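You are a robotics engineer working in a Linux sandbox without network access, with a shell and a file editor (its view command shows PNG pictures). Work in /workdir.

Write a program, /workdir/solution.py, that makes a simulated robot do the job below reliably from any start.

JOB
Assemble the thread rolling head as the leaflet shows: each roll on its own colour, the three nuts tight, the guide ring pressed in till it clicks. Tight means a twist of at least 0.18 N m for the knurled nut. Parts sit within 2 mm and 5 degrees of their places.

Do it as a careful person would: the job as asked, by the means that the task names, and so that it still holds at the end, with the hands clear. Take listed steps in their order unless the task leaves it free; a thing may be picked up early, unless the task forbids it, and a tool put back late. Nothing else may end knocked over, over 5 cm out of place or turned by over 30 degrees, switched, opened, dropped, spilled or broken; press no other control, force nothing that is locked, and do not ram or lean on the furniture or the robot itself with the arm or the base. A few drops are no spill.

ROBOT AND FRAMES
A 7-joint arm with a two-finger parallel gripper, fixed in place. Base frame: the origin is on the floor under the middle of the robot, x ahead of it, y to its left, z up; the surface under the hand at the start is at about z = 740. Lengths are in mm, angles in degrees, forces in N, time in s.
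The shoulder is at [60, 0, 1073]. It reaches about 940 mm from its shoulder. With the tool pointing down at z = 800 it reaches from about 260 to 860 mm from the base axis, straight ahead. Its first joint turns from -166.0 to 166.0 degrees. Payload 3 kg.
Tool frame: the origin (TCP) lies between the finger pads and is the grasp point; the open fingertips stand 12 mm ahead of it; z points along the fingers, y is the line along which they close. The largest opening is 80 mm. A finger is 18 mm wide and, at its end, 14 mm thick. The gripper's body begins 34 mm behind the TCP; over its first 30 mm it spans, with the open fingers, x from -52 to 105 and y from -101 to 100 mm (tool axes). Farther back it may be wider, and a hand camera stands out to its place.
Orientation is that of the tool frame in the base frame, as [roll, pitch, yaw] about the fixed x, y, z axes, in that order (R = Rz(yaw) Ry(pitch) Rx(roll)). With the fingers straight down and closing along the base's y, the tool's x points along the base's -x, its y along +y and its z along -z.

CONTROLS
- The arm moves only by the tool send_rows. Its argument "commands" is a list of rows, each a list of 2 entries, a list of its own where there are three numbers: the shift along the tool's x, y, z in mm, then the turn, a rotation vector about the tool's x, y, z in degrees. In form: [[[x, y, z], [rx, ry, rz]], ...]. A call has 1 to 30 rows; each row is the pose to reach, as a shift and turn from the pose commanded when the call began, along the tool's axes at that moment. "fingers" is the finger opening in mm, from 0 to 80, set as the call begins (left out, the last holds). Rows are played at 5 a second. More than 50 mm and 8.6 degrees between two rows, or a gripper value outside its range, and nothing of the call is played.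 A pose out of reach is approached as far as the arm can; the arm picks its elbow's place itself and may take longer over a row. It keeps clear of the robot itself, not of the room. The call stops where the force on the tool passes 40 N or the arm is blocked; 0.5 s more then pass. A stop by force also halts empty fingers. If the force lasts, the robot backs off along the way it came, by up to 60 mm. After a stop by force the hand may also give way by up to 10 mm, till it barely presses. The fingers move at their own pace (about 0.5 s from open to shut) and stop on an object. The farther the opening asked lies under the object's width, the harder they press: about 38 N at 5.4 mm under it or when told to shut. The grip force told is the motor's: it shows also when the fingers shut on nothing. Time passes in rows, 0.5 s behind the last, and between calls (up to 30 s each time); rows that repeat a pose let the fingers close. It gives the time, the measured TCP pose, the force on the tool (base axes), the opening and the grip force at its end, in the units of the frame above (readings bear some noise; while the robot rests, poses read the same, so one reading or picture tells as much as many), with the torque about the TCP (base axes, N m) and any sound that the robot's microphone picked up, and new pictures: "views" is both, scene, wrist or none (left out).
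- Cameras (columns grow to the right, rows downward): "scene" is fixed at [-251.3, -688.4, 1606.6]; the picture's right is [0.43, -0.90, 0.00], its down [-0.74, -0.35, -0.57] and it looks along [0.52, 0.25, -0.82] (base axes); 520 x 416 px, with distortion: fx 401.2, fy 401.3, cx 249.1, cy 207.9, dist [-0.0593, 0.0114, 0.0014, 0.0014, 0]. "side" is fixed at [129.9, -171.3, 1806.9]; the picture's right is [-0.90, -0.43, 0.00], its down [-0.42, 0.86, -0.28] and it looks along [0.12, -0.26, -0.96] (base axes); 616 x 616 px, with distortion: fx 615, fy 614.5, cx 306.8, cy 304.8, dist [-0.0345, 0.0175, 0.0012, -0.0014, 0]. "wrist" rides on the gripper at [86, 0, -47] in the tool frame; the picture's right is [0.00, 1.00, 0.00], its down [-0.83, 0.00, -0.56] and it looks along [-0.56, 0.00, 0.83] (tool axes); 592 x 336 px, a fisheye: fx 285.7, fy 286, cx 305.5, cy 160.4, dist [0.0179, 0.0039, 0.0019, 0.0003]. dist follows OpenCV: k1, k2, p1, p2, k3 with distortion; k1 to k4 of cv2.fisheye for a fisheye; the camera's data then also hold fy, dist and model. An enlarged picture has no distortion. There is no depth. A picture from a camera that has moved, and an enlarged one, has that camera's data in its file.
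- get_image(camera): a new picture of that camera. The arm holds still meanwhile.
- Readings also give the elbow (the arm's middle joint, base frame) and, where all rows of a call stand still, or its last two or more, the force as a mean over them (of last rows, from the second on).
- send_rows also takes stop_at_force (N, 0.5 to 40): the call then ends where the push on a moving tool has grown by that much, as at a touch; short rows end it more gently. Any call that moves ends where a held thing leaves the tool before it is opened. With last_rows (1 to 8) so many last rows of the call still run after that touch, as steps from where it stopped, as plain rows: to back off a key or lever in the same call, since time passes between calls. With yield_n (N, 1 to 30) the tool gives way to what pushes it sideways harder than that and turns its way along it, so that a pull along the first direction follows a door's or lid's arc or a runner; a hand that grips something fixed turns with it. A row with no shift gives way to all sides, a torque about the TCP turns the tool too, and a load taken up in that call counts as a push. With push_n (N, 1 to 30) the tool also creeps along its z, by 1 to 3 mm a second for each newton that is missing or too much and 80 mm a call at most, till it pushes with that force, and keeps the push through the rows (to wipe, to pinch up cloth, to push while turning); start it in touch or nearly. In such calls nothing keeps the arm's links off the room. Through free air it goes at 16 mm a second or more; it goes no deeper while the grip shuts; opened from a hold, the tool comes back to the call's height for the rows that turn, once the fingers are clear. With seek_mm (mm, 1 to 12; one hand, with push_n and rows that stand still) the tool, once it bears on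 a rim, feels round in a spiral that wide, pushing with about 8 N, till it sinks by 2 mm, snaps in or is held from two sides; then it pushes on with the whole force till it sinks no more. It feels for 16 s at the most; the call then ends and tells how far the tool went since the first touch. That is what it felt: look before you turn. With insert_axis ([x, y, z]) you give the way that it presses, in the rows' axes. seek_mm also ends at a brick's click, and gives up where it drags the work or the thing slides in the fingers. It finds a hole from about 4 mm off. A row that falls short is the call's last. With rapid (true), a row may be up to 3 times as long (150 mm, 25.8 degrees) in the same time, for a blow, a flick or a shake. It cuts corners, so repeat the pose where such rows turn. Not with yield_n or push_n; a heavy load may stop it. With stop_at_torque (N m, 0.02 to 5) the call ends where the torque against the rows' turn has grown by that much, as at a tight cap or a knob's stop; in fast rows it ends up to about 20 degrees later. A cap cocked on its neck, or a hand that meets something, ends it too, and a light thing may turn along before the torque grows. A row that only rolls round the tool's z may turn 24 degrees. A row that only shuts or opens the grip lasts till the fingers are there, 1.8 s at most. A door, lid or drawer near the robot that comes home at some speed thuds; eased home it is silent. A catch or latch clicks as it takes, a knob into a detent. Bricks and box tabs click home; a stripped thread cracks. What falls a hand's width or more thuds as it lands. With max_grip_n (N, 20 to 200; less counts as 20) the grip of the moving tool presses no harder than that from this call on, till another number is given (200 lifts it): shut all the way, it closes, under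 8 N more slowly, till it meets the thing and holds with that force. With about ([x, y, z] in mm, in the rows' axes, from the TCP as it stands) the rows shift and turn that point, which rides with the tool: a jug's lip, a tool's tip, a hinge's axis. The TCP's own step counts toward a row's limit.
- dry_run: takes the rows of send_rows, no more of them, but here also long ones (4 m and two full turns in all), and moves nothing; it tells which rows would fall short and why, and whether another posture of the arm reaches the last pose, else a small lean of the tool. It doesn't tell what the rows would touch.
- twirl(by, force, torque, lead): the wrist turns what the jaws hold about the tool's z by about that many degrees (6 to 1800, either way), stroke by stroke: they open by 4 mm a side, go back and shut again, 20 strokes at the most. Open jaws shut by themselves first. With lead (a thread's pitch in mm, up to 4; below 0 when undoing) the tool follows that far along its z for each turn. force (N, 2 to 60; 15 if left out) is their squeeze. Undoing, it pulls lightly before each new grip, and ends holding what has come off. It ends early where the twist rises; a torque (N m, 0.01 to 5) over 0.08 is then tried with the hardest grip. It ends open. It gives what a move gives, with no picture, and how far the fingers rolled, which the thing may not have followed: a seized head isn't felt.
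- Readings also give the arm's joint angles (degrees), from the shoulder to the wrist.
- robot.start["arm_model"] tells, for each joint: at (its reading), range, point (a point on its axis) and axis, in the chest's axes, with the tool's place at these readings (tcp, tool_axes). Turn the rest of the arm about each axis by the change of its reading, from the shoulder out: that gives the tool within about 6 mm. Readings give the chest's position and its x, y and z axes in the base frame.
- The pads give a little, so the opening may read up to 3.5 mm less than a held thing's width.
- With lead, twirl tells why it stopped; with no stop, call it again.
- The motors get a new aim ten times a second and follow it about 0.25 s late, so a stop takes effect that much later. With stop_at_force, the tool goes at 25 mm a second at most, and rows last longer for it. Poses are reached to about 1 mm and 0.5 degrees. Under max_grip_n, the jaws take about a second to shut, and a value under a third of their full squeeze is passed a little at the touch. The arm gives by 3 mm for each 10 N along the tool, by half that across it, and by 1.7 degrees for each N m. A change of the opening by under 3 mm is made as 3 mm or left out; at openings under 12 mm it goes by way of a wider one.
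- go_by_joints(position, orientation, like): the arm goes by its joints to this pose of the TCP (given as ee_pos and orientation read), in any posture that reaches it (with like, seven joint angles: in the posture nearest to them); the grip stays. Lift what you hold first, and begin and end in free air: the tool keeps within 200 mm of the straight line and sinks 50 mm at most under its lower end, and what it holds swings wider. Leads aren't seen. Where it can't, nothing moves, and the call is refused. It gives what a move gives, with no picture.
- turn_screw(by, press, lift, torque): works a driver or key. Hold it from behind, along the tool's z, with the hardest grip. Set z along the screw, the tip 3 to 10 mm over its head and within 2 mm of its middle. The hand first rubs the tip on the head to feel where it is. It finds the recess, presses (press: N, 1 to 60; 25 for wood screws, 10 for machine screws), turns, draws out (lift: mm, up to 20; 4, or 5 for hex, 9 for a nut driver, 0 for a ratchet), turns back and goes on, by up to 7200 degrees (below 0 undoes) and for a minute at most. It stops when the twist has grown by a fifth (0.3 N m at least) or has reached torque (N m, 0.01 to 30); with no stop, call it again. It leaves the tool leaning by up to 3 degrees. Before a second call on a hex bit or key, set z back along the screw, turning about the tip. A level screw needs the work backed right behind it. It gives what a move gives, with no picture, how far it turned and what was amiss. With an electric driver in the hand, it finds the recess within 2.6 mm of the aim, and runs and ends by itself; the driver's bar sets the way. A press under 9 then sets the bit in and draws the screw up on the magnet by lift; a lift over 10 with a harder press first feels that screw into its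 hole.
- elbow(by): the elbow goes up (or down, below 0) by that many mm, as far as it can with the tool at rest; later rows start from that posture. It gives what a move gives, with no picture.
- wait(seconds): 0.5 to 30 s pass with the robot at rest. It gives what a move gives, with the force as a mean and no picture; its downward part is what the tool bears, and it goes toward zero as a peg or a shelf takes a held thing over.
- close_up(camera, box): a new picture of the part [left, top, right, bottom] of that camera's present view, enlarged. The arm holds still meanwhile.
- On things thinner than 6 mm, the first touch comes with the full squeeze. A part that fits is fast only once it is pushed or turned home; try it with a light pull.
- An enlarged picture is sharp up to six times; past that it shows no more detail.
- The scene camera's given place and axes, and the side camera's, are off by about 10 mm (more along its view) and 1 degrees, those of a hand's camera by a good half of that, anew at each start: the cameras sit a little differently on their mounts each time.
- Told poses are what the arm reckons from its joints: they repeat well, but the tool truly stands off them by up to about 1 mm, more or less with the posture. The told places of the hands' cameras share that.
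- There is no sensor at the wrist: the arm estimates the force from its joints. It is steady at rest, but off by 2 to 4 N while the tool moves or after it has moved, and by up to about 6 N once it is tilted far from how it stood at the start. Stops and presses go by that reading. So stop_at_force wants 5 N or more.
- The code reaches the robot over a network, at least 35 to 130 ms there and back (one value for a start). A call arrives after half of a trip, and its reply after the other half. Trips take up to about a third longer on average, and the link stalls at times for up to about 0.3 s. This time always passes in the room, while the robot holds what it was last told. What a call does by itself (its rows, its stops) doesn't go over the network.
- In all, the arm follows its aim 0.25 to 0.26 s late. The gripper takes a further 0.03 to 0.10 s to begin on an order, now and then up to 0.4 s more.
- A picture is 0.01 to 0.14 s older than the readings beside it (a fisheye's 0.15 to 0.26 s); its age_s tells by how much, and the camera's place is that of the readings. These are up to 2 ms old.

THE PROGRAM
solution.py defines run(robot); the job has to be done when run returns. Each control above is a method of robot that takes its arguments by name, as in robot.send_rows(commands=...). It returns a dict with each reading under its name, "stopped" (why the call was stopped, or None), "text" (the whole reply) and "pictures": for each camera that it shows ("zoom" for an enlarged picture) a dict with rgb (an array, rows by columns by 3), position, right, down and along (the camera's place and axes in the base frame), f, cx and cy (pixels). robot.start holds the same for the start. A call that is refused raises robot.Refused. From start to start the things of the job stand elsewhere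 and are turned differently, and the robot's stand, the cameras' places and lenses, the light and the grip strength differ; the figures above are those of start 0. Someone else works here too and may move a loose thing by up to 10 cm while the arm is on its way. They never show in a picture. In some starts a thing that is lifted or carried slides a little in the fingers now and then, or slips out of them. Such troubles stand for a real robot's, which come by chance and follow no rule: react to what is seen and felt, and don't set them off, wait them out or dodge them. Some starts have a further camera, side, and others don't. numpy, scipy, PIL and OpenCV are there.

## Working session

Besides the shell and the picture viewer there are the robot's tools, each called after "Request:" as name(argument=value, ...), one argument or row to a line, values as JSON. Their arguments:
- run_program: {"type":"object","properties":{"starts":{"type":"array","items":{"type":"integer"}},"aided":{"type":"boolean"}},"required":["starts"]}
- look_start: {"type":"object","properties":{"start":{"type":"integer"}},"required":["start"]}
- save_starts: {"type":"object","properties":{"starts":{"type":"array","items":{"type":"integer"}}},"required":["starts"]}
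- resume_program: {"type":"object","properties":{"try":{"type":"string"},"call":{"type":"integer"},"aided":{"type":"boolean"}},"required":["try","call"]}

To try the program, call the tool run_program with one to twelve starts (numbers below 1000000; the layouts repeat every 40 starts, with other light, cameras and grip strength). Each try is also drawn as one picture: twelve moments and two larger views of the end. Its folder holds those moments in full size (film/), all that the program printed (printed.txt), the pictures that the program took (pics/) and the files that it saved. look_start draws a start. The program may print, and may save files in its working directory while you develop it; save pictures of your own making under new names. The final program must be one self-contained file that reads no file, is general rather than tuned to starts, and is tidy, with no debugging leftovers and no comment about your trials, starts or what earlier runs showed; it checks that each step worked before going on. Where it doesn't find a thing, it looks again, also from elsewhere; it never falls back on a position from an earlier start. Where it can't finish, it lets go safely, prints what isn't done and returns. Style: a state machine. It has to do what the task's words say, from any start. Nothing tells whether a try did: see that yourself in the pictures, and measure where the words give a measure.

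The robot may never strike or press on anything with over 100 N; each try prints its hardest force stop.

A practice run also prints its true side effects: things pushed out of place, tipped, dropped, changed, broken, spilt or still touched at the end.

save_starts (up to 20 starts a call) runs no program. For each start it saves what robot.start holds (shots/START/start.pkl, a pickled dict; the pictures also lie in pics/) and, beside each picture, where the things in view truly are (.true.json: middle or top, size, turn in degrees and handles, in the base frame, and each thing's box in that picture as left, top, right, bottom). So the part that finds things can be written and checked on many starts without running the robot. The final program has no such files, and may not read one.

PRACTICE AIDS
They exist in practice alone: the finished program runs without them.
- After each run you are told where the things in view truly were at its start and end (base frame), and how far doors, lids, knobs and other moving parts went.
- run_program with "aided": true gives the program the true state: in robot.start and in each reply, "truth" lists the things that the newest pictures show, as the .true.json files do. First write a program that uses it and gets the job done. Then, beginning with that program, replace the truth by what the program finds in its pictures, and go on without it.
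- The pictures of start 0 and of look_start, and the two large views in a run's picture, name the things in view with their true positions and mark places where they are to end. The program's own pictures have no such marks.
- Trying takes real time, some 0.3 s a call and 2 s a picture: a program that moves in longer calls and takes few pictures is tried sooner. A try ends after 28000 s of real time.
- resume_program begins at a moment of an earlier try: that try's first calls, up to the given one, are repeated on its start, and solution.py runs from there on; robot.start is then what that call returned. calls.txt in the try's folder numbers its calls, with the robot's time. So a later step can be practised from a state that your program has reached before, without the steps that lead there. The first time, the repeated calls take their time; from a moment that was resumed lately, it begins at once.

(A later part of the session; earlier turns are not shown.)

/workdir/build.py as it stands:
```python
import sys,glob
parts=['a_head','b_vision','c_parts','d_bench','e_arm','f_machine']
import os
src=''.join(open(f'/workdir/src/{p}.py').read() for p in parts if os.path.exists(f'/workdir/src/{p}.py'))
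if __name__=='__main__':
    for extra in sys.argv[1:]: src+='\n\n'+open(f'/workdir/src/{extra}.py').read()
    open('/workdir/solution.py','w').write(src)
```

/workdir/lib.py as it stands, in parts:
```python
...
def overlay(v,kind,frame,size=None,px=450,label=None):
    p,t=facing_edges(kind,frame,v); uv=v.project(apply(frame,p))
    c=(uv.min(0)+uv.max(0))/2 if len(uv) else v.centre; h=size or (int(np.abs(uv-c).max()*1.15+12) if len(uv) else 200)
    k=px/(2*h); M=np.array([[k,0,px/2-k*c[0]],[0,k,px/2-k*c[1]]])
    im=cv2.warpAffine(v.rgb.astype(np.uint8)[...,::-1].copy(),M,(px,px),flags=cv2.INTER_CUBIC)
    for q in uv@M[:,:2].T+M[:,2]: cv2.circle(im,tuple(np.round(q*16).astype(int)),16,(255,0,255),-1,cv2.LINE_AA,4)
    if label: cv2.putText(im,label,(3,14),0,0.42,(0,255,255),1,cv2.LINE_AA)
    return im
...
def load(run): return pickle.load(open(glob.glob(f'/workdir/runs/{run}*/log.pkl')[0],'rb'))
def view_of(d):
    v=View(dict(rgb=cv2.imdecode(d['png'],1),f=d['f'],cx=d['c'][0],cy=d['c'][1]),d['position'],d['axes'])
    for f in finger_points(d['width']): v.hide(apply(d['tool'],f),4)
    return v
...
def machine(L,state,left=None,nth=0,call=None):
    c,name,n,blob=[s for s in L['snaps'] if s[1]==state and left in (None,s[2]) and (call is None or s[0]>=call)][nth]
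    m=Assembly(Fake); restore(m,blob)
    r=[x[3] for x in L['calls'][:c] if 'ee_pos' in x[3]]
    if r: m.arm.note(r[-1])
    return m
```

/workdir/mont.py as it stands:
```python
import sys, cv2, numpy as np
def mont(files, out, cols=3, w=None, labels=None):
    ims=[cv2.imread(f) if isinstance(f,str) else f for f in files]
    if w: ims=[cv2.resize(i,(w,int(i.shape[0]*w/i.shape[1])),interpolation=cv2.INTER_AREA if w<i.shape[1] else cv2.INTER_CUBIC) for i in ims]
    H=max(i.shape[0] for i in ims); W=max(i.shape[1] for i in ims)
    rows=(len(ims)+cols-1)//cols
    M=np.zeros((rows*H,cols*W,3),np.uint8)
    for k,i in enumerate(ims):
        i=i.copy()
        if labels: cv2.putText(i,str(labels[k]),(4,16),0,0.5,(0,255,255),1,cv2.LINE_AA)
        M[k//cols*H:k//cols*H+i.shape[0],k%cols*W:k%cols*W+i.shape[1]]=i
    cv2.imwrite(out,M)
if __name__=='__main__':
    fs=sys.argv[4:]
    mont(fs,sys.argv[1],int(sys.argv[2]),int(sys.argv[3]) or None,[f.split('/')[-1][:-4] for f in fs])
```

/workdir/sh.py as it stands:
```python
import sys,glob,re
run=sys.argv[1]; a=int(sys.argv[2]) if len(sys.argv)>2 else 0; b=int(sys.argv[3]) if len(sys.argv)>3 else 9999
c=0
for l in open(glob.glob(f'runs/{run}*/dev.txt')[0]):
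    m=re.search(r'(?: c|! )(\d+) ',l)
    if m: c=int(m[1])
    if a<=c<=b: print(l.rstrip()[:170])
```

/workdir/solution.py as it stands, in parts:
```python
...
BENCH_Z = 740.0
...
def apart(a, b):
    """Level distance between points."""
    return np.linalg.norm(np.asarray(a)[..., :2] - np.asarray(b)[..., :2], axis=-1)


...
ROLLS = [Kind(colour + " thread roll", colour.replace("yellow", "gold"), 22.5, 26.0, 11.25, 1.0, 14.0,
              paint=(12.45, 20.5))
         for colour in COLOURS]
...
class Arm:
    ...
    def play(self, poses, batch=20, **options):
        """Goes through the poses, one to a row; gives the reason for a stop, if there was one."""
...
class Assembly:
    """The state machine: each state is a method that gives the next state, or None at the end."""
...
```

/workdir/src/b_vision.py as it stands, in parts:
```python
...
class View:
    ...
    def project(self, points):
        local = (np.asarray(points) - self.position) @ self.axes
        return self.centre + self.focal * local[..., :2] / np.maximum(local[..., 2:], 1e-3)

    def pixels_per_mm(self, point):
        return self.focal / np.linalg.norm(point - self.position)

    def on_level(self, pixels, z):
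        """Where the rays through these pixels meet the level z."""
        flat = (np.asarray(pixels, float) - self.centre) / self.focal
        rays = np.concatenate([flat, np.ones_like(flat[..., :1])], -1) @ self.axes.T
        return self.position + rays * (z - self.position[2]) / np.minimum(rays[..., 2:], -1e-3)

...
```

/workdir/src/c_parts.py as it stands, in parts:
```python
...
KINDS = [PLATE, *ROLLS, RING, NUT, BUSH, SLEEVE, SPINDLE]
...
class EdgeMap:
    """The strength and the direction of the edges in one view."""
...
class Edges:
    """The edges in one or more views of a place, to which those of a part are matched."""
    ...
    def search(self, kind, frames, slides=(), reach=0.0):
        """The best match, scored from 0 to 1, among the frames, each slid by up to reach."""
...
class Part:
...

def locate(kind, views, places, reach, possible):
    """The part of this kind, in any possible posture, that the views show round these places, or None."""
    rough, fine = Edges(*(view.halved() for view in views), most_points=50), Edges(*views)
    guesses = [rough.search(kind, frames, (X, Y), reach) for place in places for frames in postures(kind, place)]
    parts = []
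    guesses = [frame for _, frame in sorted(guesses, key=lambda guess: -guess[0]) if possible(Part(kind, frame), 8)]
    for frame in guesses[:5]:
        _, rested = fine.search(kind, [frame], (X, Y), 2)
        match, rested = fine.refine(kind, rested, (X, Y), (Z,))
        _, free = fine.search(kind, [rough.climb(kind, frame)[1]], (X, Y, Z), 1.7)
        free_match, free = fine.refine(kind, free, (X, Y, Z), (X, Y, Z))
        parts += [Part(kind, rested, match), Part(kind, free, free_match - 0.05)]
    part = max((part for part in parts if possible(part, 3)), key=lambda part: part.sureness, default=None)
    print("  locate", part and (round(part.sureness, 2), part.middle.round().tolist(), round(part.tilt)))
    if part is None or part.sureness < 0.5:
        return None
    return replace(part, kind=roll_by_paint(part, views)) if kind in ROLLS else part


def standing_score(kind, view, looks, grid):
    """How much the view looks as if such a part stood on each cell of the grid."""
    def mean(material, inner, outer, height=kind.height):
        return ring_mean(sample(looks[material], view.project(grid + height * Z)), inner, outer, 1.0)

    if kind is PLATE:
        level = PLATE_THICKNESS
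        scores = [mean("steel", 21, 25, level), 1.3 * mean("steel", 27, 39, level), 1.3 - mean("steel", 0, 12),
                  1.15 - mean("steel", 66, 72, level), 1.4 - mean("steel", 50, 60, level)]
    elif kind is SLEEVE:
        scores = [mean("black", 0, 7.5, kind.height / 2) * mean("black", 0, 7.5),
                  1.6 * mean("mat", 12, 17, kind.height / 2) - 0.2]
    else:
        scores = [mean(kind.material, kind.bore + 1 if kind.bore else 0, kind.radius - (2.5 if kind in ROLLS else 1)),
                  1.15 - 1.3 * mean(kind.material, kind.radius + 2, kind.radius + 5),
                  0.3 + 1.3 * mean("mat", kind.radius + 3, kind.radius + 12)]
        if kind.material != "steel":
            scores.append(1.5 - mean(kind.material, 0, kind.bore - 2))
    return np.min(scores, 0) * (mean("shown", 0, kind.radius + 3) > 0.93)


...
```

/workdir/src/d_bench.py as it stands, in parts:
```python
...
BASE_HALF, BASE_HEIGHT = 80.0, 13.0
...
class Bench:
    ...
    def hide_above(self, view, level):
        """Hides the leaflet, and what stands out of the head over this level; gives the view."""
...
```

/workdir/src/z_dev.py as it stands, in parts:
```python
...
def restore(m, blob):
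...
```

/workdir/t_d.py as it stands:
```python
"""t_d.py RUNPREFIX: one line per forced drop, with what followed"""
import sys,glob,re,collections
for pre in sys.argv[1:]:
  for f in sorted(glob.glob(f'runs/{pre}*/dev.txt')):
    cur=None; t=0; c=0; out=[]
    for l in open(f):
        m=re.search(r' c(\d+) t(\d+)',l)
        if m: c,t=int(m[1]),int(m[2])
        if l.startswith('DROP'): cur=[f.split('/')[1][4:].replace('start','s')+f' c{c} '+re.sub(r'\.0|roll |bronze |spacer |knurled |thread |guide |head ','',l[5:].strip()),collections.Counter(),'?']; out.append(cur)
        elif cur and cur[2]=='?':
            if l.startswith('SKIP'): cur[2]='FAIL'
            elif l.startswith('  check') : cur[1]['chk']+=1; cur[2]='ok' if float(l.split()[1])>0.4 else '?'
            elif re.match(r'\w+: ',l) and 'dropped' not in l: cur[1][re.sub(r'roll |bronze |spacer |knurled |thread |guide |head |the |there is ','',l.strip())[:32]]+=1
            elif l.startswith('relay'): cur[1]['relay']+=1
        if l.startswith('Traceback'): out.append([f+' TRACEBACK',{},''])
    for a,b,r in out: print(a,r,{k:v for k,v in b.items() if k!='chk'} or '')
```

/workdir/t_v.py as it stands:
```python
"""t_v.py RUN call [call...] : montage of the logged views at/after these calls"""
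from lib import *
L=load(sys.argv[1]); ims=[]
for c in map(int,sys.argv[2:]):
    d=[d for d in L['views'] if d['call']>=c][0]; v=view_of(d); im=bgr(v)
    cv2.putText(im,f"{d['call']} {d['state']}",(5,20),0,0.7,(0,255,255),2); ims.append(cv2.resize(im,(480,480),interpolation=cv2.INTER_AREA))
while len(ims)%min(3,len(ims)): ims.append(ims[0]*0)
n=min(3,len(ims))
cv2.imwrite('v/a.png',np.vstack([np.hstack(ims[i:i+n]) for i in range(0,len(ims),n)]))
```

```bash
cd /workdir && grep -v stroke runs/020_start49/dev.txt | cut -c1-150 | head -170
```

```text
  calibration 5 0.62 [310.1 536.7 808.9]
survey c13 t23 roll spindle
  survey 0 True 17
choose c22 t38 roll spindle
  near 0.70 [0.5 1.7] 150 0 0 0
  convey 468 153
  inhand 0.70 [0.2  0.07 0.  ] [0. 0. 0.] w 13.2
  inhand 0.71 [ 0.36  0.09 -0.34] [-0. -1.  0.] w 13.2
  left -0.2 [0.4, -1.9, 5.0] short 0
  check 0.80 [ 0.  -0.   0.2]
choose c36 t69 roll spindle
  near 0.56 [-0.1  1.8] -10 0 0 0
  convey 347 187
  inhand 0.65 [0.22 0.26 0.  ] [0. 0. 0.] w 13.2
  inhand 0.66 [0.34 0.24 0.08] [-0.   1.4 -0. ] w 13.2
  left 0.2 [0.8, -0.9, 2.3] short 0
  check 0.76 [ 0.2 -0.   1.1]
choose c48 t89 roll spindle
  near 0.52 [0.7 1.3] 10 10 0 0
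relay c53 t97 roll spindle
  set down 10 [150. 697. 780.] 0
  convey 146 146
  near 0.58 [-0.4  0.9] 20 0 0 0
  convey 199 199
  inhand 0.64 [-0.39  0.18 -0.  ] [0. 0. 0.] w 13.2
  inhand 0.59 [-2.25 -0.05  2.06] [-0.  -0.5  0. ] w 13.2
  left -0.3 [0.0, -1.1, 2.7] short 0
  check 0.79 [-0.  0. -0.]
choose c69 t125 bronze bush
  near 0.76 [0.5 1.3] 10 0 0 0
  convey 459 199
  inhand 0.71 [-0.72  0.15 -0.  ] [0. 0. 0.] w 21.1
  inhand 0.72 [-1.03  0.15  0.21] [-0.   0.1 -0. ] w 21.1
  left 0.2 [0.2, -2.1, 4.3] short 0
  check 0.77 [0.1 0.  0.7]
choose c82 t148 bronze bush
  near 0.77 [ 0.3 -1.2] 20 0 0 0
  convey 489 259
  inhand 0.64 [-0.69  0.25  0.  ] [0. 0. 0.] w 20.9
  inhand 0.68 [-0.02  0.24 -0.33] [0.  0.1 0. ] w 20.9
  left -0.2 [-0.6, -1.5, 0.0] short 0
  check 0.77 [ 0.1  0.  -0.3]
choose c95 t172 bronze bush
  near 0.78 [-0.1  1.1] 20 0 0 0
  convey 353 353
  inhand 0.71 [0.17 0.14 0.  ] [0. 0. 0.] w 21.1
  inhand 0.71 [0.1  0.13 0.08] [0.  0.1 0. ] w 21.1
  left 0.1 [-0.1, -2.7, 4.0] short 0
  check 0.77 [-0.3  0.3  1. ]
choose c108 t196 red thread roll
  near 0.85 [ 0.9 -0.3] 20 0 0 0
  convey 137 137
  inhand 0.78 [-0.12  0.27  0.  ] [0. 0. 0.] w 44.4
  inhand 0.79 [ 0.13  0.29 -0.12] [-0.   0.2  0. ] w 44.4
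  left -0.1 [-0.1, -1.3, -2.7] short 0
  check 0.75 [ 0.2 -0.  -1.2]
choose c120 t218 blue thread roll
  near 0.85 [0.5 0.9] 40 0 0 0
  convey 505 206
  inhand 0.73 [-0.18  0.19 -0.  ] [0. 0. 0.] w 44.7
  inhand 0.73 [-0.22  0.19  0.02] [-0. -0.  0.] w 44.7
  left -0.2 [0.7, -1.8, 0.8] short 0
  check 0.82 [ 0.  -0.   0.3]
choose c133 t243 yellow thread roll
  near 0.84 [0.3 0.3] 20 0 0 0
  convey 331 331
  inhand 0.73 [-0.06  0.18  0.  ] [0. 0. 0.] w 44.2
  inhand 0.73 [-0.34  0.18  0.18] [-0. -0.  0.] w 44.2
  left -0.1 [-0.5, -0.6, -1.8] short 12
  check 0.70 [ 0.9 -0.1  0.7]
choose c145 t268 spacer sleeve
  near 0.76 [0.6 2.6] 20 0 0 0
  convey 318 173
  inhand 0.70 [0.52 0.25 0.  ] [0. 0. 0.] w 15.0
  inhand 0.70 [0.43 0.25 0.03] [-0.  -0.1  0. ] w 15.0
  left 0.3 [0.0, -0.4, 3.1] short 0
  check 0.62 [-0.1 -0.   1.3]
choose c157 t292 spacer sleeve
  near 0.82 [-0.1 -0.7] 20 0 0 0
  convey 388 270
  inhand 0.75 [-0.87  0.23  0.  ] [0. 0. 0.] w 15.0
  inhand 0.77 [-0.43  0.26 -0.3 ] [-0.  -0.2 -0. ] w 15.0
  left -0.5 [0.2, -1.8, 2.9] short 0
  check 0.70 [-0.1  0.1  0. ]
choose c169 t317 spacer sleeve
  near 0.83 [0.1 0.5] 20 0 0 0
  convey 619 490
  inhand 0.78 [-0.43  0.25 -0.  ] [0. 0. 0.] w 15.2
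  inhand 0.78 [-0.45  0.25  0.03] [-0.   0.1  0. ] w 15.2
  left 0.1 [0.0, -1.2, 3.2] short 0
  check 0.63 [0.1 0.6 0.5]
choose c184 t356 head plate
  near 0.80 [-0.5  0.2] 20 0 0 0
  convey 209 209
  inhand 0.64 [-0.1   0.13 -0.  ] [ 0.   0.  -0.1] w 38.7
  inhand 0.64 [-0.15  0.13  0.07] [ 0.   0.1 -0. ] w 38.7
  left 0.2 [-0.7, -1.1, -0.9] short 0
  check 0.67 [-0.3  0.1  0.5]
choose c197 t377 knurled nut
  near 0.73 [-0.1  0.1] 50 22 0 0
relay c202 t386 knurled nut
  set down 22 [370. 337. 763.] 0
  convey 91 91
  near 0.71 [0.1 0.2] 20 0 0 0
  convey 157 157
  inhand 0.54 [ 0.02  0.21 -0.  ] [0. 0. 0.] w 24.4
  inhand 0.58 [ 1.11  0.26 -0.58] [-0.   0.5 -0. ] w 24.4
  left -0.5 [-0.6, -0.7, 0.7] short 0
  check 0.57 [-0.  -0.1 -0.5]
choose c277 t529 knurled nut
  near 0.71 [ 0.3 -0.1] 20 0 0 0
  convey 408 225
  inhand 0.57 [-0.4   0.27 -0.  ] [0. 0. 0.] w 24.6
  inhand 0.60 [ 0.8   0.32 -0.62] [ 0.   0.7 -0. ] w 24.6
  left -0.7 [0.4, -0.8, 1.0] short 0
  check 0.58 [0.1 0.5 0.3]
choose c348 t664 knurled nut
  near 0.71 [ 0.4 -0.2] 20 0 0 0
  convey 511 407
  inhand 0.51 [-0.79  0.21  0.  ] [0. 0. 0.] w 24.9
  inhand 0.60 [ 0.71  0.21 -0.83] [-0.   0.6 -0. ] w 24.9
  left 0.1 [-0.3, -0.6, 1.7] short 0
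  check 0.59 [-0.  -0.   0.7]
choose c426 t807 guide ring
  near 0.76 [-0.7  1.1] 20 0 0 0
  convey 207 207
  inhand 0.67 [0.41 0.19 0.  ] [0. 0. 0.] w 35.2
  inhand 0.69 [-0.06  0.18  0.32] [-0.  -0.1  0. ] w 35.2
  left 0.2 [0.8, -0.4, 1.2] short 0
  press 1.5 [0.2, -2.8, 9.4] False
  press 1.5 [-1.9, -2.7, 13.1] False
  press 1.4 [-0.4, -2.8, 14.8] False
  press 1.4 [-3.2, -5.1, 19.3] False
  press 1.3 [-3.5, -6.0, 21.4] False
  ! 446 press [310.5, 537.1, 875.6] 16.5 None snap
  press 0.4 [-3.7, -9.3, 24.4] True
  check 0.68 [-0.1  0.   0.7]
finish c449 t843 
The head is assembled.
END steps left 0
```

```bash
cd /workdir && cp src/x_drop.py src/x_drop_old.py && cat > src/x_drop.py <<'EOF'
# dev: lets parts fall on purpose along the carrying route, to practise the recovery
DROP_P = 0.6
_rng = {}
_carry, _give_up = Assembly.carry, Assembly.give_up


class _Stop(Exception):
    pass


def carry(self):
    rng = _rng.setdefault('g', np.random.default_rng(int(abs(self.body[:2, 3]).sum() * 100)))
    n = len(self.steps)
    if n in _rng:
        return _carry(self)
    _rng[n] = 1
    if rng.random() > DROP_P:
        return _carry(self)
    poses = []
    def fake(ps, **o):
        poses.extend(ps)
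        raise _Stop
    self.arm.play = fake
    try:
        _carry(self)
    except _Stop:
        pass
    finally:
        del self.arm.play
    ok = [i for i, p in enumerate(poses[:-3]) if p[2, 3] > BENCH_Z + 70 and apart(p[:3, 3], self.body[:3, 3]) > 95]
    if not ok:
        return _carry(self)
    k = ok[int(rng.integers(len(ok)))]
    self.arm.play(poses[:k + 1])
    self.arm.play(poses[k + 1:k + 4], fingers=self.arm.width + 8)
    self.robot.wait(seconds=1.5)
    kind = self.part.kind
    known = [p.middle for p in self.bench.loose + self.bench.fitted if p.kind is kind]
    things = self.robot.get_image(camera='scene').get('truth') or []
    cand = [t for t in things if t['name'].split()[-1] == kind.name.split()[-1] and (kind not in ROLLS or kind.name.split()[0] in t['name'])
            and all(np.linalg.norm(np.array(t['centre']) - k) > 6 for k in known)]
    _rng.setdefault('log', []).append((len(self.robot.calls), kind.name, cand))
    print('DROP', n, kind.name, 'h%.0f' % (poses[k][2, 3] - BENCH_Z),
          [(round(apart(np.array(t['centre']), poses[k][:3, 3])), round(apart(np.array(t['centre']), self.body[:3, 3])), round(t['centre'][2]), t.get('tilt')) for t in cand])
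    self.arm.shut = True
    self.arm.play(poses[k + 4:] + poses[-1:], fingers=0)
    return self.align


Assembly.carry = carry
EOF
python3 build.py z_dev x_drop && python3 -c "import ast;ast.parse(open('solution.py').read())"
```

```text
(no output)
```

Request:
run_program(
  starts=[80,81,82,83,85,87],
  aided=true,
)

```text
start 80: the program ran to its end; ended at 2067 s after 1001 calls; force stops 0; side effects: none; picture: runs/021_start80/film.png
truly, at the start (base frame, mm): roll spindle middle [525.0, -423.0, 763.0], turned 14.0 degrees; bronze bush middle [395.0, -532.0, 753.0], turned 31.0 degrees; red thread roll middle [182.0, -311.0, 753.0], turned 100.0 degrees; spacer sleeve middle [153.0, -491.0, 753.0], turned 92.0 degrees; roll spindle middle [560.0, -116.0, 763.0], turned -8.0 degrees; bronze bush middle [327.0, -564.0, 753.0], turned 53.0 degrees; yellow thread roll middle [380.0, -182.0, 753.0], turned 165.0 degrees; spacer sleeve middle [-30.0, -533.0, 753.0], turned 85.0 degrees; roll spindle middle [419.0, -493.0, 763.0], turned 48.0 degrees; bronze bush middle [496.0, -230.0, 753.0], turned 173.0 degrees; blue thread roll middle [279.0, -262.0, 753.0], turned -169.0 degrees; spacer sleeve middle [201.0, -588.0, 753.0], turned -144.0 degrees; head plate middle [122.0, -676.0, 748.0], turned 62.0 degrees; knurled nut middle [139.0, -542.0, 748.0], turned 119.0 degrees; knurled nut middle [-81.0, -567.0, 748.0], turned 178.0 degrees; knurled nut middle [199.0, -748.0, 748.0], turned 99.0 degrees
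truly, at the end (base frame, mm): roll spindle middle [231.0, -429.0, 820.0], turned -12.0 degrees; bronze bush middle [246.0, -484.0, 823.0], turned -118.0 degrees; red thread roll middle [231.0, -429.0, 823.0], turned 65.0 degrees; spacer sleeve middle [292.0, -489.0, 823.0], turned 84.0 degrees; roll spindle middle [246.0, -485.0, 819.0], turned -62.0 degrees; bronze bush middle [231.0, -429.0, 823.0], turned -172.0 degrees; yellow thread roll middle [287.0, -443.0, 823.0], turned 160.0 degrees; spacer sleeve middle [205.0, -466.0, 823.0], turned 180.0 degrees; roll spindle middle [287.0, -444.0, 820.0], turned 59.0 degrees; bronze bush middle [287.0, -444.0, 823.0], turned -132.0 degrees; blue thread roll middle [246.0, -484.0, 823.0], turned -178.0 degrees; spacer sleeve middle [268.0, -403.0, 823.0], turned 158.0 degrees; head plate middle [246.0, -454.0, 845.0], turned 105.0 degrees; knurled nut middle [204.0, -466.0, 852.0], turned -50.0 degrees; knurled nut middle [268.0, -402.0, 852.0], turned 149.0 degrees; knurled nut middle [291.0, -489.0, 852.0], turned 83.0 degrees
END steps left 0

start 81: the program ran to its end; ended at 1584 s after 683 calls; force stops 0; side effects: head spindle0 on the floor; picture: runs/021_start81/film.png
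truly, at the start (base frame, mm): roll spindle middle [557.0, 522.0, 763.0], turned -33.0 degrees; bronze bush middle [272.0, 430.0, 753.0], turned 153.0 degrees; red thread roll middle [264.0, 511.0, 753.0], turned 117.0 degrees; spacer sleeve middle [604.0, 200.0, 753.0], turned 10.0 degrees; roll spindle middle [410.0, 738.0, 763.0], turned 42.0 degrees; bronze bush middle [224.0, 612.0, 753.0], turned 77.0 degrees; yellow thread roll middle [132.0, 591.0, 753.0], turned -23.0 degrees; spacer sleeve middle [489.0, 134.0, 753.0], turned -167.0 degrees; roll spindle middle [188.0, 647.0, 763.0], turned -161.0 degrees; bronze bush middle [334.0, 709.0, 753.0], turned -70.0 degrees; blue thread roll middle [195.0, 405.0, 753.0], turned -89.0 degrees; spacer sleeve middle [597.0, 305.0, 753.0], turned -40.0 degrees; head plate middle [340.0, 236.0, 748.0], turned 79.0 degrees; knurled nut middle [656.0, 54.0, 748.0], turned 94.0 degrees; knurled nut middle [690.0, 159.0, 748.0], turned -152.0 degrees; knurled nut middle [627.0, 360.0, 748.0], turned -110.0 degrees
truly, at the end (base frame, mm): roll spindle middle [105.0, 268.0, 7.0], turned 166.0 degrees; bronze bush middle [272.0, 430.0, 753.0], turned 153.0 degrees; red thread roll middle [264.0, 511.0, 753.0], turned 117.0 degrees; spacer sleeve middle [604.0, 200.0, 753.0], turned 10.0 degrees; roll spindle middle [429.0, 373.0, 819.0], turned 2.0 degrees; bronze bush middle [224.0, 612.0, 753.0], turned 77.0 degrees; yellow thread roll middle [132.0, 591.0, 753.0], turned -23.0 degrees; spacer sleeve middle [489.0, 134.0, 753.0], turned -167.0 degrees; roll spindle middle [343.0, 598.0, 765.0], turned -116.0 degrees; bronze bush middle [334.0, 709.0, 753.0], turned -70.0 degrees; blue thread roll middle [195.0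, 405.0, 753.0], turned -89.0 degrees; spacer sleeve middle [597.0, 305.0, 753.0], turned -40.0 degrees; head plate middle [340.0, 236.0, 748.0], turned 79.0 degrees; knurled nut middle [656.0, 54.0, 748.0], turned 94.0 degrees; knurled nut middle [690.0, 159.0, 748.0], turned -152.0 degrees; knurled nut middle [627.0, 360.0, 748.0], turned -110.0 degrees
END steps left 16

start 82: the program ran to its end; ended at 2520 s after 1161 calls; force stops 0; side effects: none; picture: runs/021_start82/film.png
truly, at the start (base frame, mm): roll spindle middle [306.0, 178.0, 763.0], turned 92.0 degrees; bronze bush middle [568.0, 156.0, 753.0], turned -17.0 degrees; red thread roll middle [469.0, 453.0, 753.0], turned 73.0 degrees; spacer sleeve middle [335.0, 248.0, 753.0], turned 162.0 degrees; roll spindle middle [323.0, 379.0, 763.0], turned 163.0 degrees; bronze bush middle [255.0, 433.0, 753.0], turned -30.0 degrees; yellow thread roll middle [192.0, 411.0, 753.0], turned -23.0 degrees; spacer sleeve middle [808.0, 236.0, 753.0], turned -97.0 degrees; roll spindle middle [201.0, 557.0, 763.0], turned -126.0 degrees; bronze bush middle [224.0, 635.0, 753.0], turned -21.0 degrees; blue thread roll middle [287.0, 324.0, 753.0], turned 125.0 degrees; spacer sleeve middle [716.0, 103.0, 753.0], turned -41.0 degrees; head plate middle [748.0, -34.0, 748.0], turned -27.0 degrees; knurled nut middle [725.0, 297.0, 748.0], turned -12.0 degrees; knurled nut middle [587.0, -28.0, 748.0], turned 69.0 degrees; knurled nut middle [615.0, 94.0, 748.0], turned 39.0 degrees
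truly, at the end (base frame, mm): roll spindle middle [465.0, 266.0, 819.0], turned 109.0 degrees; bronze bush middle [465.0, 266.0, 823.0], turned 3.0 degrees; red thread roll middle [464.0, 266.0, 823.0], turned 98.0 degrees; spacer sleeve middle [502.0, 240.0, 823.0], turned -137.0 degrees; roll spindle middle [520.0, 281.0, 820.0], turned 135.0 degrees; bronze bush middle [520.0, 281.0, 823.0], turned -69.0 degrees; yellow thread roll middle [480.0, 321.0, 823.0], turned -30.0 degrees; spacer sleeve middle [438.0, 303.0, 823.0], turned 124.0 degrees; roll spindle middle [480.0, 322.0, 819.0], turned 126.0 degrees; bronze bush middle [480.0, 321.0, 823.0], turned -44.0 degrees; blue thread roll middle [519.0, 281.0, 823.0], turned 51.0 degrees; spacer sleeve middle [525.0, 326.0, 823.0], turned -29.0 degrees; head plate middle [494.0, 296.0, 845.0], turned -45.0 degrees; knurled nut middle [525.0, 327.0, 852.0], turned 101.0 degrees; knurled nut middle [438.0, 303.0, 852.0], turned 166.0 degrees; knurled nut middle [501.0, 240.0, 852.0], turned 38.0 degrees
END steps left 0

start 83: the program ran to its end; ended at 1639 s after 716 calls; force stops 0; side effects: none; picture: runs/021_start83/film.png
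truly, at the start (base frame, mm): roll spindle middle [283.0, 224.0, 763.0], turned 81.0 degrees; bronze bush middle [266.0, 309.0, 753.0], turned -68.0 degrees; red thread roll middle [490.0, 442.0, 753.0], turned 154.0 degrees; spacer sleeve middle [481.0, 38.0, 753.0], turned 131.0 degrees; roll spindle middle [409.0, 380.0, 763.0], turned 137.0 degrees; bronze bush middle [206.0, 433.0, 753.0], turned -55.0 degrees; yellow thread roll middle [136.0, 491.0, 753.0], turned -81.0 degrees; spacer sleeve middle [547.0, 163.0, 753.0], turned 110.0 degrees; roll spindle middle [300.0, 409.0, 763.0], turned 72.0 degrees; bronze bush middle [240.0, 405.0, 753.0], turned -142.0 degrees; blue thread roll middle [597.0, 349.0, 753.0], turned 117.0 degrees; spacer sleeve middle [574.0, 219.0, 753.0], turned 115.0 degrees; head plate middle [611.0, 95.0, 748.0], turned -47.0 degrees; knurled nut middle [754.0, 152.0, 748.0], turned 55.0 degrees; knurled nut middle [738.0, -84.0, 748.0], turned 128.0 degrees; knurled nut middle [868.0, 118.0, 748.0], turned 106.0 degrees
truly, at the end (base frame, mm): roll spindle middle [543.0, 221.0, 747.0], turned 134.0 degrees; bronze bush middle [266.0, 309.0, 753.0], turned -68.0 degrees; red thread roll middle [490.0, 442.0, 753.0], turned 154.0 degrees; spacer sleeve middle [481.0, 38.0, 753.0], turned 131.0 degrees; roll spindle middle [465.0, 267.0, 820.0], turned -148.0 degrees; bronze bush middle [206.0, 433.0, 753.0], turned -55.0 degrees; yellow thread roll middle [136.0, 491.0, 753.0], turned -81.0 degrees; spacer sleeve middle [547.0, 163.0, 753.0], turned 110.0 degrees; roll spindle middle [520.0, 281.0, 819.0], turned 42.0 degrees; bronze bush middle [240.0, 405.0, 753.0], turned -142.0 degrees; blue thread roll middle [597.0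, 349.0, 753.0], turned 117.0 degrees; spacer sleeve middle [575.0, 219.0, 753.0], turned 116.0 degrees; head plate middle [611.0, 95.0, 748.0], turned -47.0 degrees; knurled nut middle [754.0, 152.0, 748.0], turned 55.0 degrees; knurled nut middle [738.0, -84.0, 748.0], turned 128.0 degrees; knurled nut middle [868.0, 118.0, 748.0], turned 106.0 degrees
END steps left 15

start 85: the program ran to its end; ended at 875 s after 570 calls; force stops 0; side effects: none; picture: runs/021_start85/film.png
truly, at the start (base frame, mm): roll spindle middle [377.0, 430.0, 763.0], turned 107.0 degrees; bronze bush middle [559.0, 2.0, 753.0], turned -178.0 degrees; red thread roll middle [150.0, 395.0, 753.0], turned -86.0 degrees; spacer sleeve middle [678.0, 283.0, 753.0], turned 130.0 degrees; roll spindle middle [479.0, 354.0, 763.0], turned 66.0 degrees; bronze bush middle [548.0, 413.0, 753.0], turned 13.0 degrees; yellow thread roll middle [357.0, 227.0, 753.0], turned 135.0 degrees; spacer sleeve middle [788.0, 22.0, 753.0], turned -97.0 degrees; roll spindle middle [424.0, 251.0, 763.0], turned -125.0 degrees; bronze bush middle [337.0, 572.0, 753.0], turned 86.0 degrees; blue thread roll middle [599.0, 345.0, 753.0], turned -16.0 degrees; spacer sleeve middle [720.0, -194.0, 753.0], turned 37.0 degrees; head plate middle [715.0, 164.0, 748.0], turned -136.0 degrees; knurled nut middle [652.0, 24.0, 748.0], turned 51.0 degrees; knurled nut middle [803.0, -82.0, 748.0], turned 132.0 degrees; knurled nut middle [662.0, -109.0, 748.0], turned 8.0 degrees
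truly, at the end (base frame, mm): roll spindle middle [687.0, 320.0, 747.0], turned 73.0 degrees; bronze bush middle [559.0, 2.0, 753.0], turned -178.0 degrees; red thread roll middle [150.0, 395.0, 753.0], turned -86.0 degrees; spacer sleeve middle [678.0, 283.0, 753.0], turned 130.0 degrees; roll spindle middle [536.0, 196.0, 819.0], turned 26.0 degrees; bronze bush middle [548.0, 413.0, 753.0], turned 13.0 degrees; yellow thread roll middle [357.0, 227.0, 753.0], turned 135.0 degrees; spacer sleeve middle [788.0, 22.0, 753.0], turned -97.0 degrees; roll spindle middle [416.0, 226.0, 747.0], turned 162.0 degrees; bronze bush middle [337.0, 572.0, 753.0], turned 86.0 degrees; blue thread roll middle [599.0, 345.0, 753.0], turned -16.0 degrees; spacer sleeve middle [720.0, -194.0, 753.0], turned 37.0 degrees; head plate middle [715.0, 164.0, 748.0], turned -136.0 degrees; knurled nut middle [652.0, 24.0, 748.0], turned 51.0 degrees; knurled nut middle [803.0, -82.0, 748.0], turned 132.0 degrees; knurled nut middle [662.0, -109.0, 748.0], turned 8.0 degrees
END steps left 16

start 87: the program ran to its end; ended at 1130 s after 465 calls; force stops 0; side effects: none; picture: runs/021_start87/film.png
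truly, at the start (base frame, mm): roll spindle middle [429.0, 526.0, 763.0], turned -178.0 degrees; bronze bush middle [292.0, 389.0, 753.0], turned -177.0 degrees; red thread roll middle [396.0, 363.0, 753.0], turned -35.0 degrees; spacer sleeve middle [415.0, 189.0, 753.0], turned 129.0 degrees; roll spindle middle [364.0, 217.0, 763.0], turned 8.0 degrees; bronze bush middle [486.0, 483.0, 753.0], turned 161.0 degrees; yellow thread roll middle [327.0, 585.0, 753.0], turned 157.0 degrees; spacer sleeve middle [611.0, 336.0, 753.0], turned -67.0 degrees; roll spindle middle [474.0, 412.0, 763.0], turned -138.0 degrees; bronze bush middle [348.0, 273.0, 753.0], turned -140.0 degrees; blue thread roll middle [179.0, 448.0, 753.0], turned -11.0 degrees; spacer sleeve middle [571.0, -43.0, 753.0], turned 48.0 degrees; head plate middle [488.0, 88.0, 748.0], turned 24.0 degrees; knurled nut middle [806.0, 22.0, 748.0], turned 108.0 degrees; knurled nut middle [690.0, -84.0, 748.0], turned -118.0 degrees; knurled nut middle [704.0, 64.0, 748.0], turned -58.0 degrees
truly, at the end (base frame, mm): roll spindle middle [555.0, 246.0, 819.0], turned 165.0 degrees; bronze bush middle [292.0, 389.0, 753.0], turned -177.0 degrees; red thread roll middle [396.0, 363.0, 753.0], turned -35.0 degrees; spacer sleeve middle [407.0, 159.0, 748.0], turned 175.0 degrees; roll spindle middle [439.0, 199.0, 747.0], turned -163.0 degrees; bronze bush middle [486.0, 483.0, 753.0], turned 161.0 degrees; yellow thread roll middle [327.0, 585.0, 753.0], turned 157.0 degrees; spacer sleeve middle [611.0, 336.0, 753.0], turned -67.0 degrees; roll spindle middle [500.0, 231.0, 819.0], turned -158.0 degrees; bronze bush middle [348.0, 273.0, 753.0], turned -140.0 degrees; blue thread roll middle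 [179.0, 448.0, 753.0], turned -11.0 degrees; spacer sleeve middle [571.0, -43.0, 753.0], turned 48.0 degrees; head plate middle [488.0, 88.0, 748.0], turned 24.0 degrees; knurled nut middle [806.0, 22.0, 748.0], turned 108.0 degrees; knurled nut middle [690.0, -84.0, 748.0], turned -118.0 degrees; knurled nut middle [704.0, 64.0, 748.0], turned -58.0 degrees
END steps left 15
```

```bash
cd /workdir && python3 t_d.py 021
```

```text
s80 c26 17 spindle h131 [(39, 186, 747, 90)] ok {'align: spindle has slipped out': 1, 'check: spindle is not in its pla': 1}
s80 c192 13 bush h146 [] ok {'align: bush has slipped out': 1, 'check: bush is not in its place': 1}
s80 c241 12 bush h136 [] ok {'align: bush has slipped out': 1, 'check: bush is not in its place': 1, 'relay': 2}
s80 c433 8 sleeve h142 [(1, 146, 748, 90)] ok {'align: sleeve has slipped out': 1, 'check: sleeve is not in its plac': 1}
s80 c563 5 plate h121 [(16, 214, 748, 0)] ok {'align: plate has slipped out': 1, 'check: plate is not in its place': 1, 'carry: stopped in row 5: held th': 1}
s80 c630 4 nut h161 [(5, 116, 748, 0)] ok {'align: nut has slipped out': 1, 'check: nut is not in its place': 1, 'relay': 1}
s80 c823 2 nut h112 [(15, 281, 748, 0)] ok {'align: nut has slipped out': 1, 'check: nut is not in its place': 1, 'carry: stopped in row 6: held th': 1}
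s81 c22 17 spindle h158 [(30, 177, 747, 90)] ok {'align: spindle has slipped out': 1, 'check: spindle is not in its pla': 1, 'relay': 1}
s81 c78 16 spindle h112 [(12, 230, 765, 90)] ? {'align: spindle has slipped out': 1, 'check: spindle is not in its pla': 1, 'search: no spindle is seen': 2, 'relay': 2, 'relay: stopped in row 20: held t': 1}
s82 c22 17 spindle h113 [(22, 174, 747, 90)] ok {'align: spindle has slipped out': 1, 'check: spindle is not in its pla': 1, 'relay': 1}
s82 c104 16 spindle h113 [(50, 196, 747, 90)] ok {'align: spindle has slipped out': 1, 'check: spindle is not in its pla': 1, 'relay': 1}
s82 c297 12 bush h140 [] ok {'align: bush has slipped out': 1, 'check: bush is not in its place': 1, 'relay': 3}
s82 c423 10 blue h135 [(17, 163, 753, 0)] ok {'align: blue has slipped out': 1, 'check: blue is not in its place': 1}
s82 c497 9 yellow h113 [(28, 321, 753, 0)] ok {'align: yellow has slipped out': 1, 'check: yellow is not in its plac': 1}
s82 c609 7 sleeve h89 [(2, 295, 753, 0)] ok {'align: sleeve has slipped out': 1, 'check: sleeve is not in its plac': 1}
s82 c662 6 sleeve h113 [(4, 257, 753, 0)] ok {'align: sleeve has slipped out': 1, 'check: sleeve is not in its plac': 1}
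s82 c817 3 nut h195 [(2, 223, 748, 0)] ok {'align: nut has slipped out': 1, 'check: nut is not in its place': 1, 'relay': 1}
s82 c932 2 nut h161 [(125, 232, 748, 180)] ok {'align: nut has slipped out': 1, 'check: nut is not in its place': 1, 'relay': 1}
s82 c1090 1 ring h164 [] ok {'align: ring has slipped out': 1, 'check: ring is not in its place': 1, 'relay': 1}
s83 c35 16 spindle h180 [(23, 87, 747, 90)] ok {'align: spindle has slipped out': 1, 'check: spindle is not in its pla': 1}
s85 c21 17 spindle h158 [(26, 143, 747, 90)] ok {'align: spindle has slipped out': 1, 'check: spindle is not in its pla': 1}
s85 c229 16 spindle h125 [(28, 163, 747, 90), (265, 143, 747, 90)] ? {'align: spindle has slipped out': 1, 'check: spindle is not in its pla': 1, 'search: no spindle is seen': 3}
s87 c21 17 spindle h180 [(37, 101, 747, 90)] ok {'align: spindle has slipped out': 1, 'check: spindle is not in its pla': 1}
```

```bash
cd /workdir && python3 sh.py 021_start85 | head -120
```

```text
  calibration 5 0.56 [558.8 218.7 810.2]
survey c13 t22 roll spindle
  survey 0 True 17
choose c21 t34 roll spindle
  near 0.49 [-0.5  0.8] -10 0 0 0
  convey 125 125
  ! 28 carry [463.2, 230.8, 920.6] 21.1 None thud
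DROP 17 roll spindle h158 [(26, 143, 747, 90)]
align: the roll spindle has slipped out
recover c31 t52 roll spindle
  check 0.23 [-1.  1. 10.]
  check 0.08 [-0.4 -0.3  8. ]
check: the roll spindle is not in its place
search c37 t59 roll spindle
  locate (np.float64(0.3), [386.0, 489.0, 755.0], 91)
  locate (np.float64(0.31), [736.0, 188.0, 762.0], 37)
  locate (np.float64(0.48), [417.0, 226.0, 747.0], 90)
  locate (np.float64(0.3), [669.0, 147.0, 747.0], 90)
  locate (np.float64(0.24), [668.0, 178.0, 747.0], 90)
  locate (np.float64(0.24), [582.0, 325.0, 760.0], 90)
  locate (np.float64(0.26), [590.0, 207.0, 831.0], 50)
  locate (np.float64(0.14), [427.0, 6.0, 747.0], 90)
  locate (np.float64(0.29), [475.0, 423.0, 755.0], 86)
  locate (np.float64(0.22), [733.0, 209.0, 747.0], 90)
  locate (np.float64(0.12), [457.0, -35.0, 747.0], 90)
  locate (np.float64(0.14), [325.0, 123.0, 747.0], 90)
  locate (np.float64(0.13), [149.0, 300.0, 747.0], 90)
  locate (np.float64(0.13), [29.0, 394.0, 747.0], 90)
  locate (np.float64(0.15), [142.0, 743.0, 761.0], 50)
  locate (np.float64(0.31), [476.0, 400.0, 755.0], 91)
  locate (np.float64(0.16), [278.0, 877.0, 764.0], 0)
  locate (np.float64(0.3), [487.0, 573.0, 757.0], 58)
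  locate (np.float64(0.19), [225.0, 817.0, 764.0], 0)
choose c216 t488 roll spindle
  near 0.42 [-0.2  0.8] 40 0 0 0
  convey 319 168
  inhand 0.61 [-0.54 -0.13  0.  ] [0. 0. 0.] w 13.2
  inhand 0.62 [-0.74 -0.13  0.11] [-0.  -0.8  0. ] w 13.2
  left -0.1 [0.6, 0.9, 4.0] short 0
  check 0.72 [ 0.3 -0.3 -0.2]
choose c229 t511 roll spindle
  near 0.45 [-0.6  0.3] 20 0 0 0
  convey 508 306
DROP 16 roll spindle h125 [(28, 163, 747, 90), (265, 143, 747, 90)]
align: the roll spindle has slipped out
recover c239 t529 roll spindle
  check 0.14 [ 1.2 -1.2  4.3]
  check 0.18 [0.3 0.3 8. ]
check: the roll spindle is not in its place
search c245 t536 roll spindle
  locate (np.float64(0.29), [736.0, 187.0, 763.0], 33)
  locate (np.float64(0.49), [688.0, 320.0, 747.0], 90)
  locate (np.float64(0.31), [668.0, 148.0, 747.0], 90)
  locate (np.float64(0.29), [685.0, 182.0, 761.0], 37)
  locate (np.float64(0.48), [414.0, 226.0, 747.0], 90)
  locate (np.float64(0.25), [582.0, 324.0, 760.0], 90)
  locate (np.float64(0.24), [571.0, 209.0, 831.0], 50)
search: no roll spindle is seen
recover c385 t730 roll spindle
search c386 t731 roll spindle
search: no roll spindle is seen
recover c477 t802 roll spindle
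search c478 t802 roll spindle
search: no roll spindle is seen
Not done; still to be fitted: roll spindle, roll spindle, bronze bush, bronze bush, bronze bush, red thread roll, blue thread roll, yellow thread roll, spacer sleeve, spa
END steps left 16
```

```bash
cd /workdir && python3 - <<'EOF'
from lib import *
L=load('021_start85')
print([(d['call'],d['state']) for d in L['views'] if 36<d['call']<110])
EOF
python3 sh.py 021_start83 20 | cut -c1-120 | head -70
```

```text
[(37, 'check'), (41, 'search'), (43, 'search'), (45, 'search'), (47, 'search'), (50, 'search'), (52, 'search'), (55, 'search'), (58, 'search'), (60, 'search'), (63, 'search'), (66, 'search'), (68, 'search'), (71, 'search'), (73, 'search'), (75, 'search'), (78, 'search'), (80, 'search'), (82, 'search'), (85, 'search'), (87, 'search'), (89, 'search'), (91, 'search'), (93, 'search'), (96, 'search'), (99, 'search'), (101, 'search'), (104, 'search'), (107, 'search')]
choose c22 t36 roll spindle
  near 0.48 [0.1 0.8] -70 0 0 0
  convey 286 127
  inhand 0.66 [0.36 0.11 0.  ] [0. 0. 0.] w 13.5
  inhand 0.66 [ 0.69  0.1  -0.5 ] [-0.  -0.8  0. ] w 13.5
  left 0.2 [1.4, -0.4, 0.8] short 0
  check 0.72 [ 0.1 -0.1  0.1]
choose c35 t62 roll spindle
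  near 0.43 [-0.8 -0.7] 20 0 0 0
  convey 463 243
  ! 42 carry [523.4, 276.0, 920.1] 21.4 None thud
DROP 16 roll spindle h180 [(23, 87, 747, 90)]
align: the roll spindle has slipped out
recover c45 t80 roll spindle
  check 0.12 [ 0.6 -0.5  8.9]
  check 0.15 [-0.8 -1.  10.4]
check: the roll spindle is not in its place
search c51 t87 roll spindle
  locate (np.float64(0.12), [394.0, 39.0, 747.0], 90)
  locate (np.float64(0.12), [502.0, -98.0, 766.0], 41)
  locate (np.float64(0.29), [628.0, 52.0, 747.0], 90)
  locate (np.float64(0.47), [543.0, 220.0, 747.0], 90)
  locate (np.float64(0.36), [543.0, 221.0, 751.0], 78)
  locate (np.float64(0.26), [471.0, 306.0, 830.0], 50)
  locate (np.float64(0.22), [646.0, 108.0, 747.0], 90)
  locate (np.float64(0.26), [570.0, 502.0, 782.0], 18)
  locate (np.float64(0.26), [314.0, 562.0, 747.0], 90)
  locate (np.float64(0.17), [162.0, 886.0, 763.0], 0)
  locate (np.float64(0.26), [407.0, 472.0, 747.0], 90)
  locate (np.float64(0.25), [407.0, 471.0, 747.0], 90)
  locate (np.float64(0.16), [-26.0, 695.0, 760.0], 50)
  locate (np.float64(0.14), [27.0, 388.0, 760.0], 50)
  locate (np.float64(0.15), [-103.0, 512.0, 763.0], 57)
choose c205 t457 roll spindle
  near 0.48 [-0.2  0.2] 20 0 0 0
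  convey 510 254
  inhand 0.62 [0.28 0.06 0.  ] [0. 0. 0.] w 13.2
  inhand 0.62 [ 0.79  0.05 -0.4 ] [-0.   1.4  0. ] w 13.2
  left -0.1 [0.9, -1.8, 1.7] short 0
  check 0.66 [ 0.1 -0.1 -0.4]
choose c219 t481 roll spindle
search c219 t481 roll spindle
  locate (np.float64(0.25), [598.0, 548.0, 768.0], 61)
  locate (np.float64(0.28), [315.0, 562.0, 750.0], 87)
  locate (np.float64(0.27), [629.0, 54.0, 747.0], 90)
  locate (np.float64(0.44), [542.0, 221.0, 747.0], 90)
  locate (np.float64(0.44), [542.0, 221.0, 751.0], 74)
  locate (np.float64(0.24), [473.0, 278.0, 830.0], 50)
  locate (np.float64(0.26), [645.0, 104.0, 747.0], 90)
  locate (np.float64(0.18), [562.0, 510.0, 760.0], 50)
  locate (np.float64(0.19), [162.0, 887.0, 763.0], 0)
  locate (np.float64(0.26), [407.0, 472.0, 747.0], 90)
  locate (np.float64(0.18), [-27.0, 694.0, 760.0], 50)
  locate (np.float64(0.15), [-100.0, 505.0, 768.0], 54)
  locate (np.float64(0.26), [406.0, 470.0, 754.0], 87)
search: no roll spindle is seen
recover c357 t801 roll spindle
search c358 t804 roll spindle
  locate (np.float64(0.27), [407.0, 471.0, 750.0], 80)
  locate (np.float64(0.28), [315.0, 561.0, 752.0], 82)
  locate (np.float64(0.18), [337.0, 519.0, 763.0], 0)
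  locate (np.float64(0.13), [391.0, 42.0, 747.0], 90)
  locate (np.float64(0.12), [502.0, -94.0, 760.0], 50)
  locate (np.float64(0.26), [629.0, 53.0, 747.0], 90)
  locate (np.float64(0.53), [543.0, 221.0, 747.0], 90)
choose c434 t981 roll spindle
approach: there is no room to take the roll spindle
recover c434 t981 roll spindle
search c435 t986 roll spindle
  locate (np.float64(0.16), [124.0, 308.0, 747.0], 90)
```

```bash
cd /workdir && python3 - <<'EOF'
from lib import *
L=load('021_start85')
P=np.array([417.,226,747])
ims=[]
for d in L['views']:
    if 36<d['call']<110:
        v=view_of(d); uv=v.project(P)
        if np.linalg.norm(uv-v.centre)<120: print(d['call'],v.rgb.shape,v.pixels_per_mm(P))
EOF
python3 t_v.py 021_start85 41 43 45 47 50 52
```

```text
66 (592, 592, 3) 2.8880027951075578
68 (592, 592, 3) 2.9064455647525036
71 (592, 592, 3) 2.8840692863187454
```

View /workdir/v/a.png

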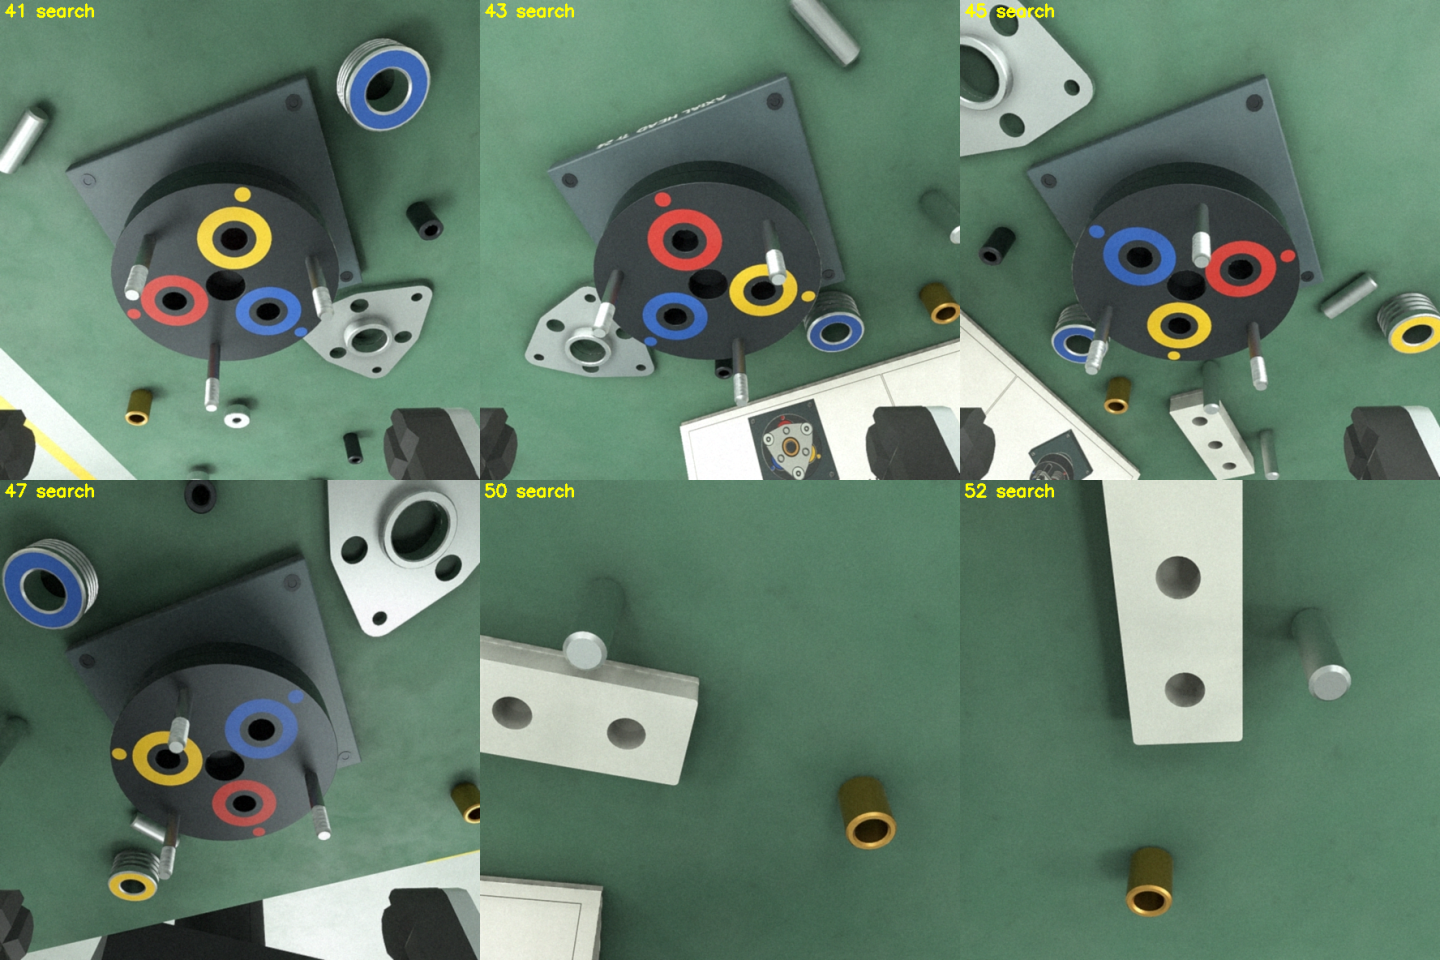

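```bash
cd /workdir && cat > t_in.py <<'EOF'
"""t_in.py RUN kindname call1 call2 call3: runs locate on these views, overlays"""
from lib import *
L=load(sys.argv[1]); kind=[k for k in KINDS if sys.argv[2] in k.name][0]
calls=list(map(int,sys.argv[3:]))
m=machine(L,'search',call=0,nth=0)
snap=[s for s in L['snaps'] if s[0]<=calls[0]][-1]
restore(m,snap[3])
views=[view_of([d for d in L['views'] if d['call']>=c][0]) for c in calls]
place=np.mean([v.on_level(v.centre,m.bench.z) for v in views],0)
for v in views: m.bench.hide_above(v,m.bench.z+BASE_HEIGHT)
import builtins
src2=build.src.replace('part.sureness < 0.5:','part.sureness < 0.0:')
exec(src2[src2.index('def locate'):src2.index('def standing_score')])
t=time.time(); p=locate(kind,views,[place],16,m.bench.admits); print(time.time()-t)
for v in views: print(Edges(v).search(kind,[p.frame])[0], EdgeMap(v).floor)
cv2.imwrite('v/a.png',np.hstack([overlay(v,kind,p.frame) for v in views]))
EOF
python3 t_in.py 021_start85 spindle 66 68 71
```

```text
  locate (np.float64(0.48), [417.0, 226.0, 747.0], 90)
1.0086405277252197
0.3779355426167333 0.032449245
0.6040901770958533 0.029065438
0.45976922006318066 0.030957595
```

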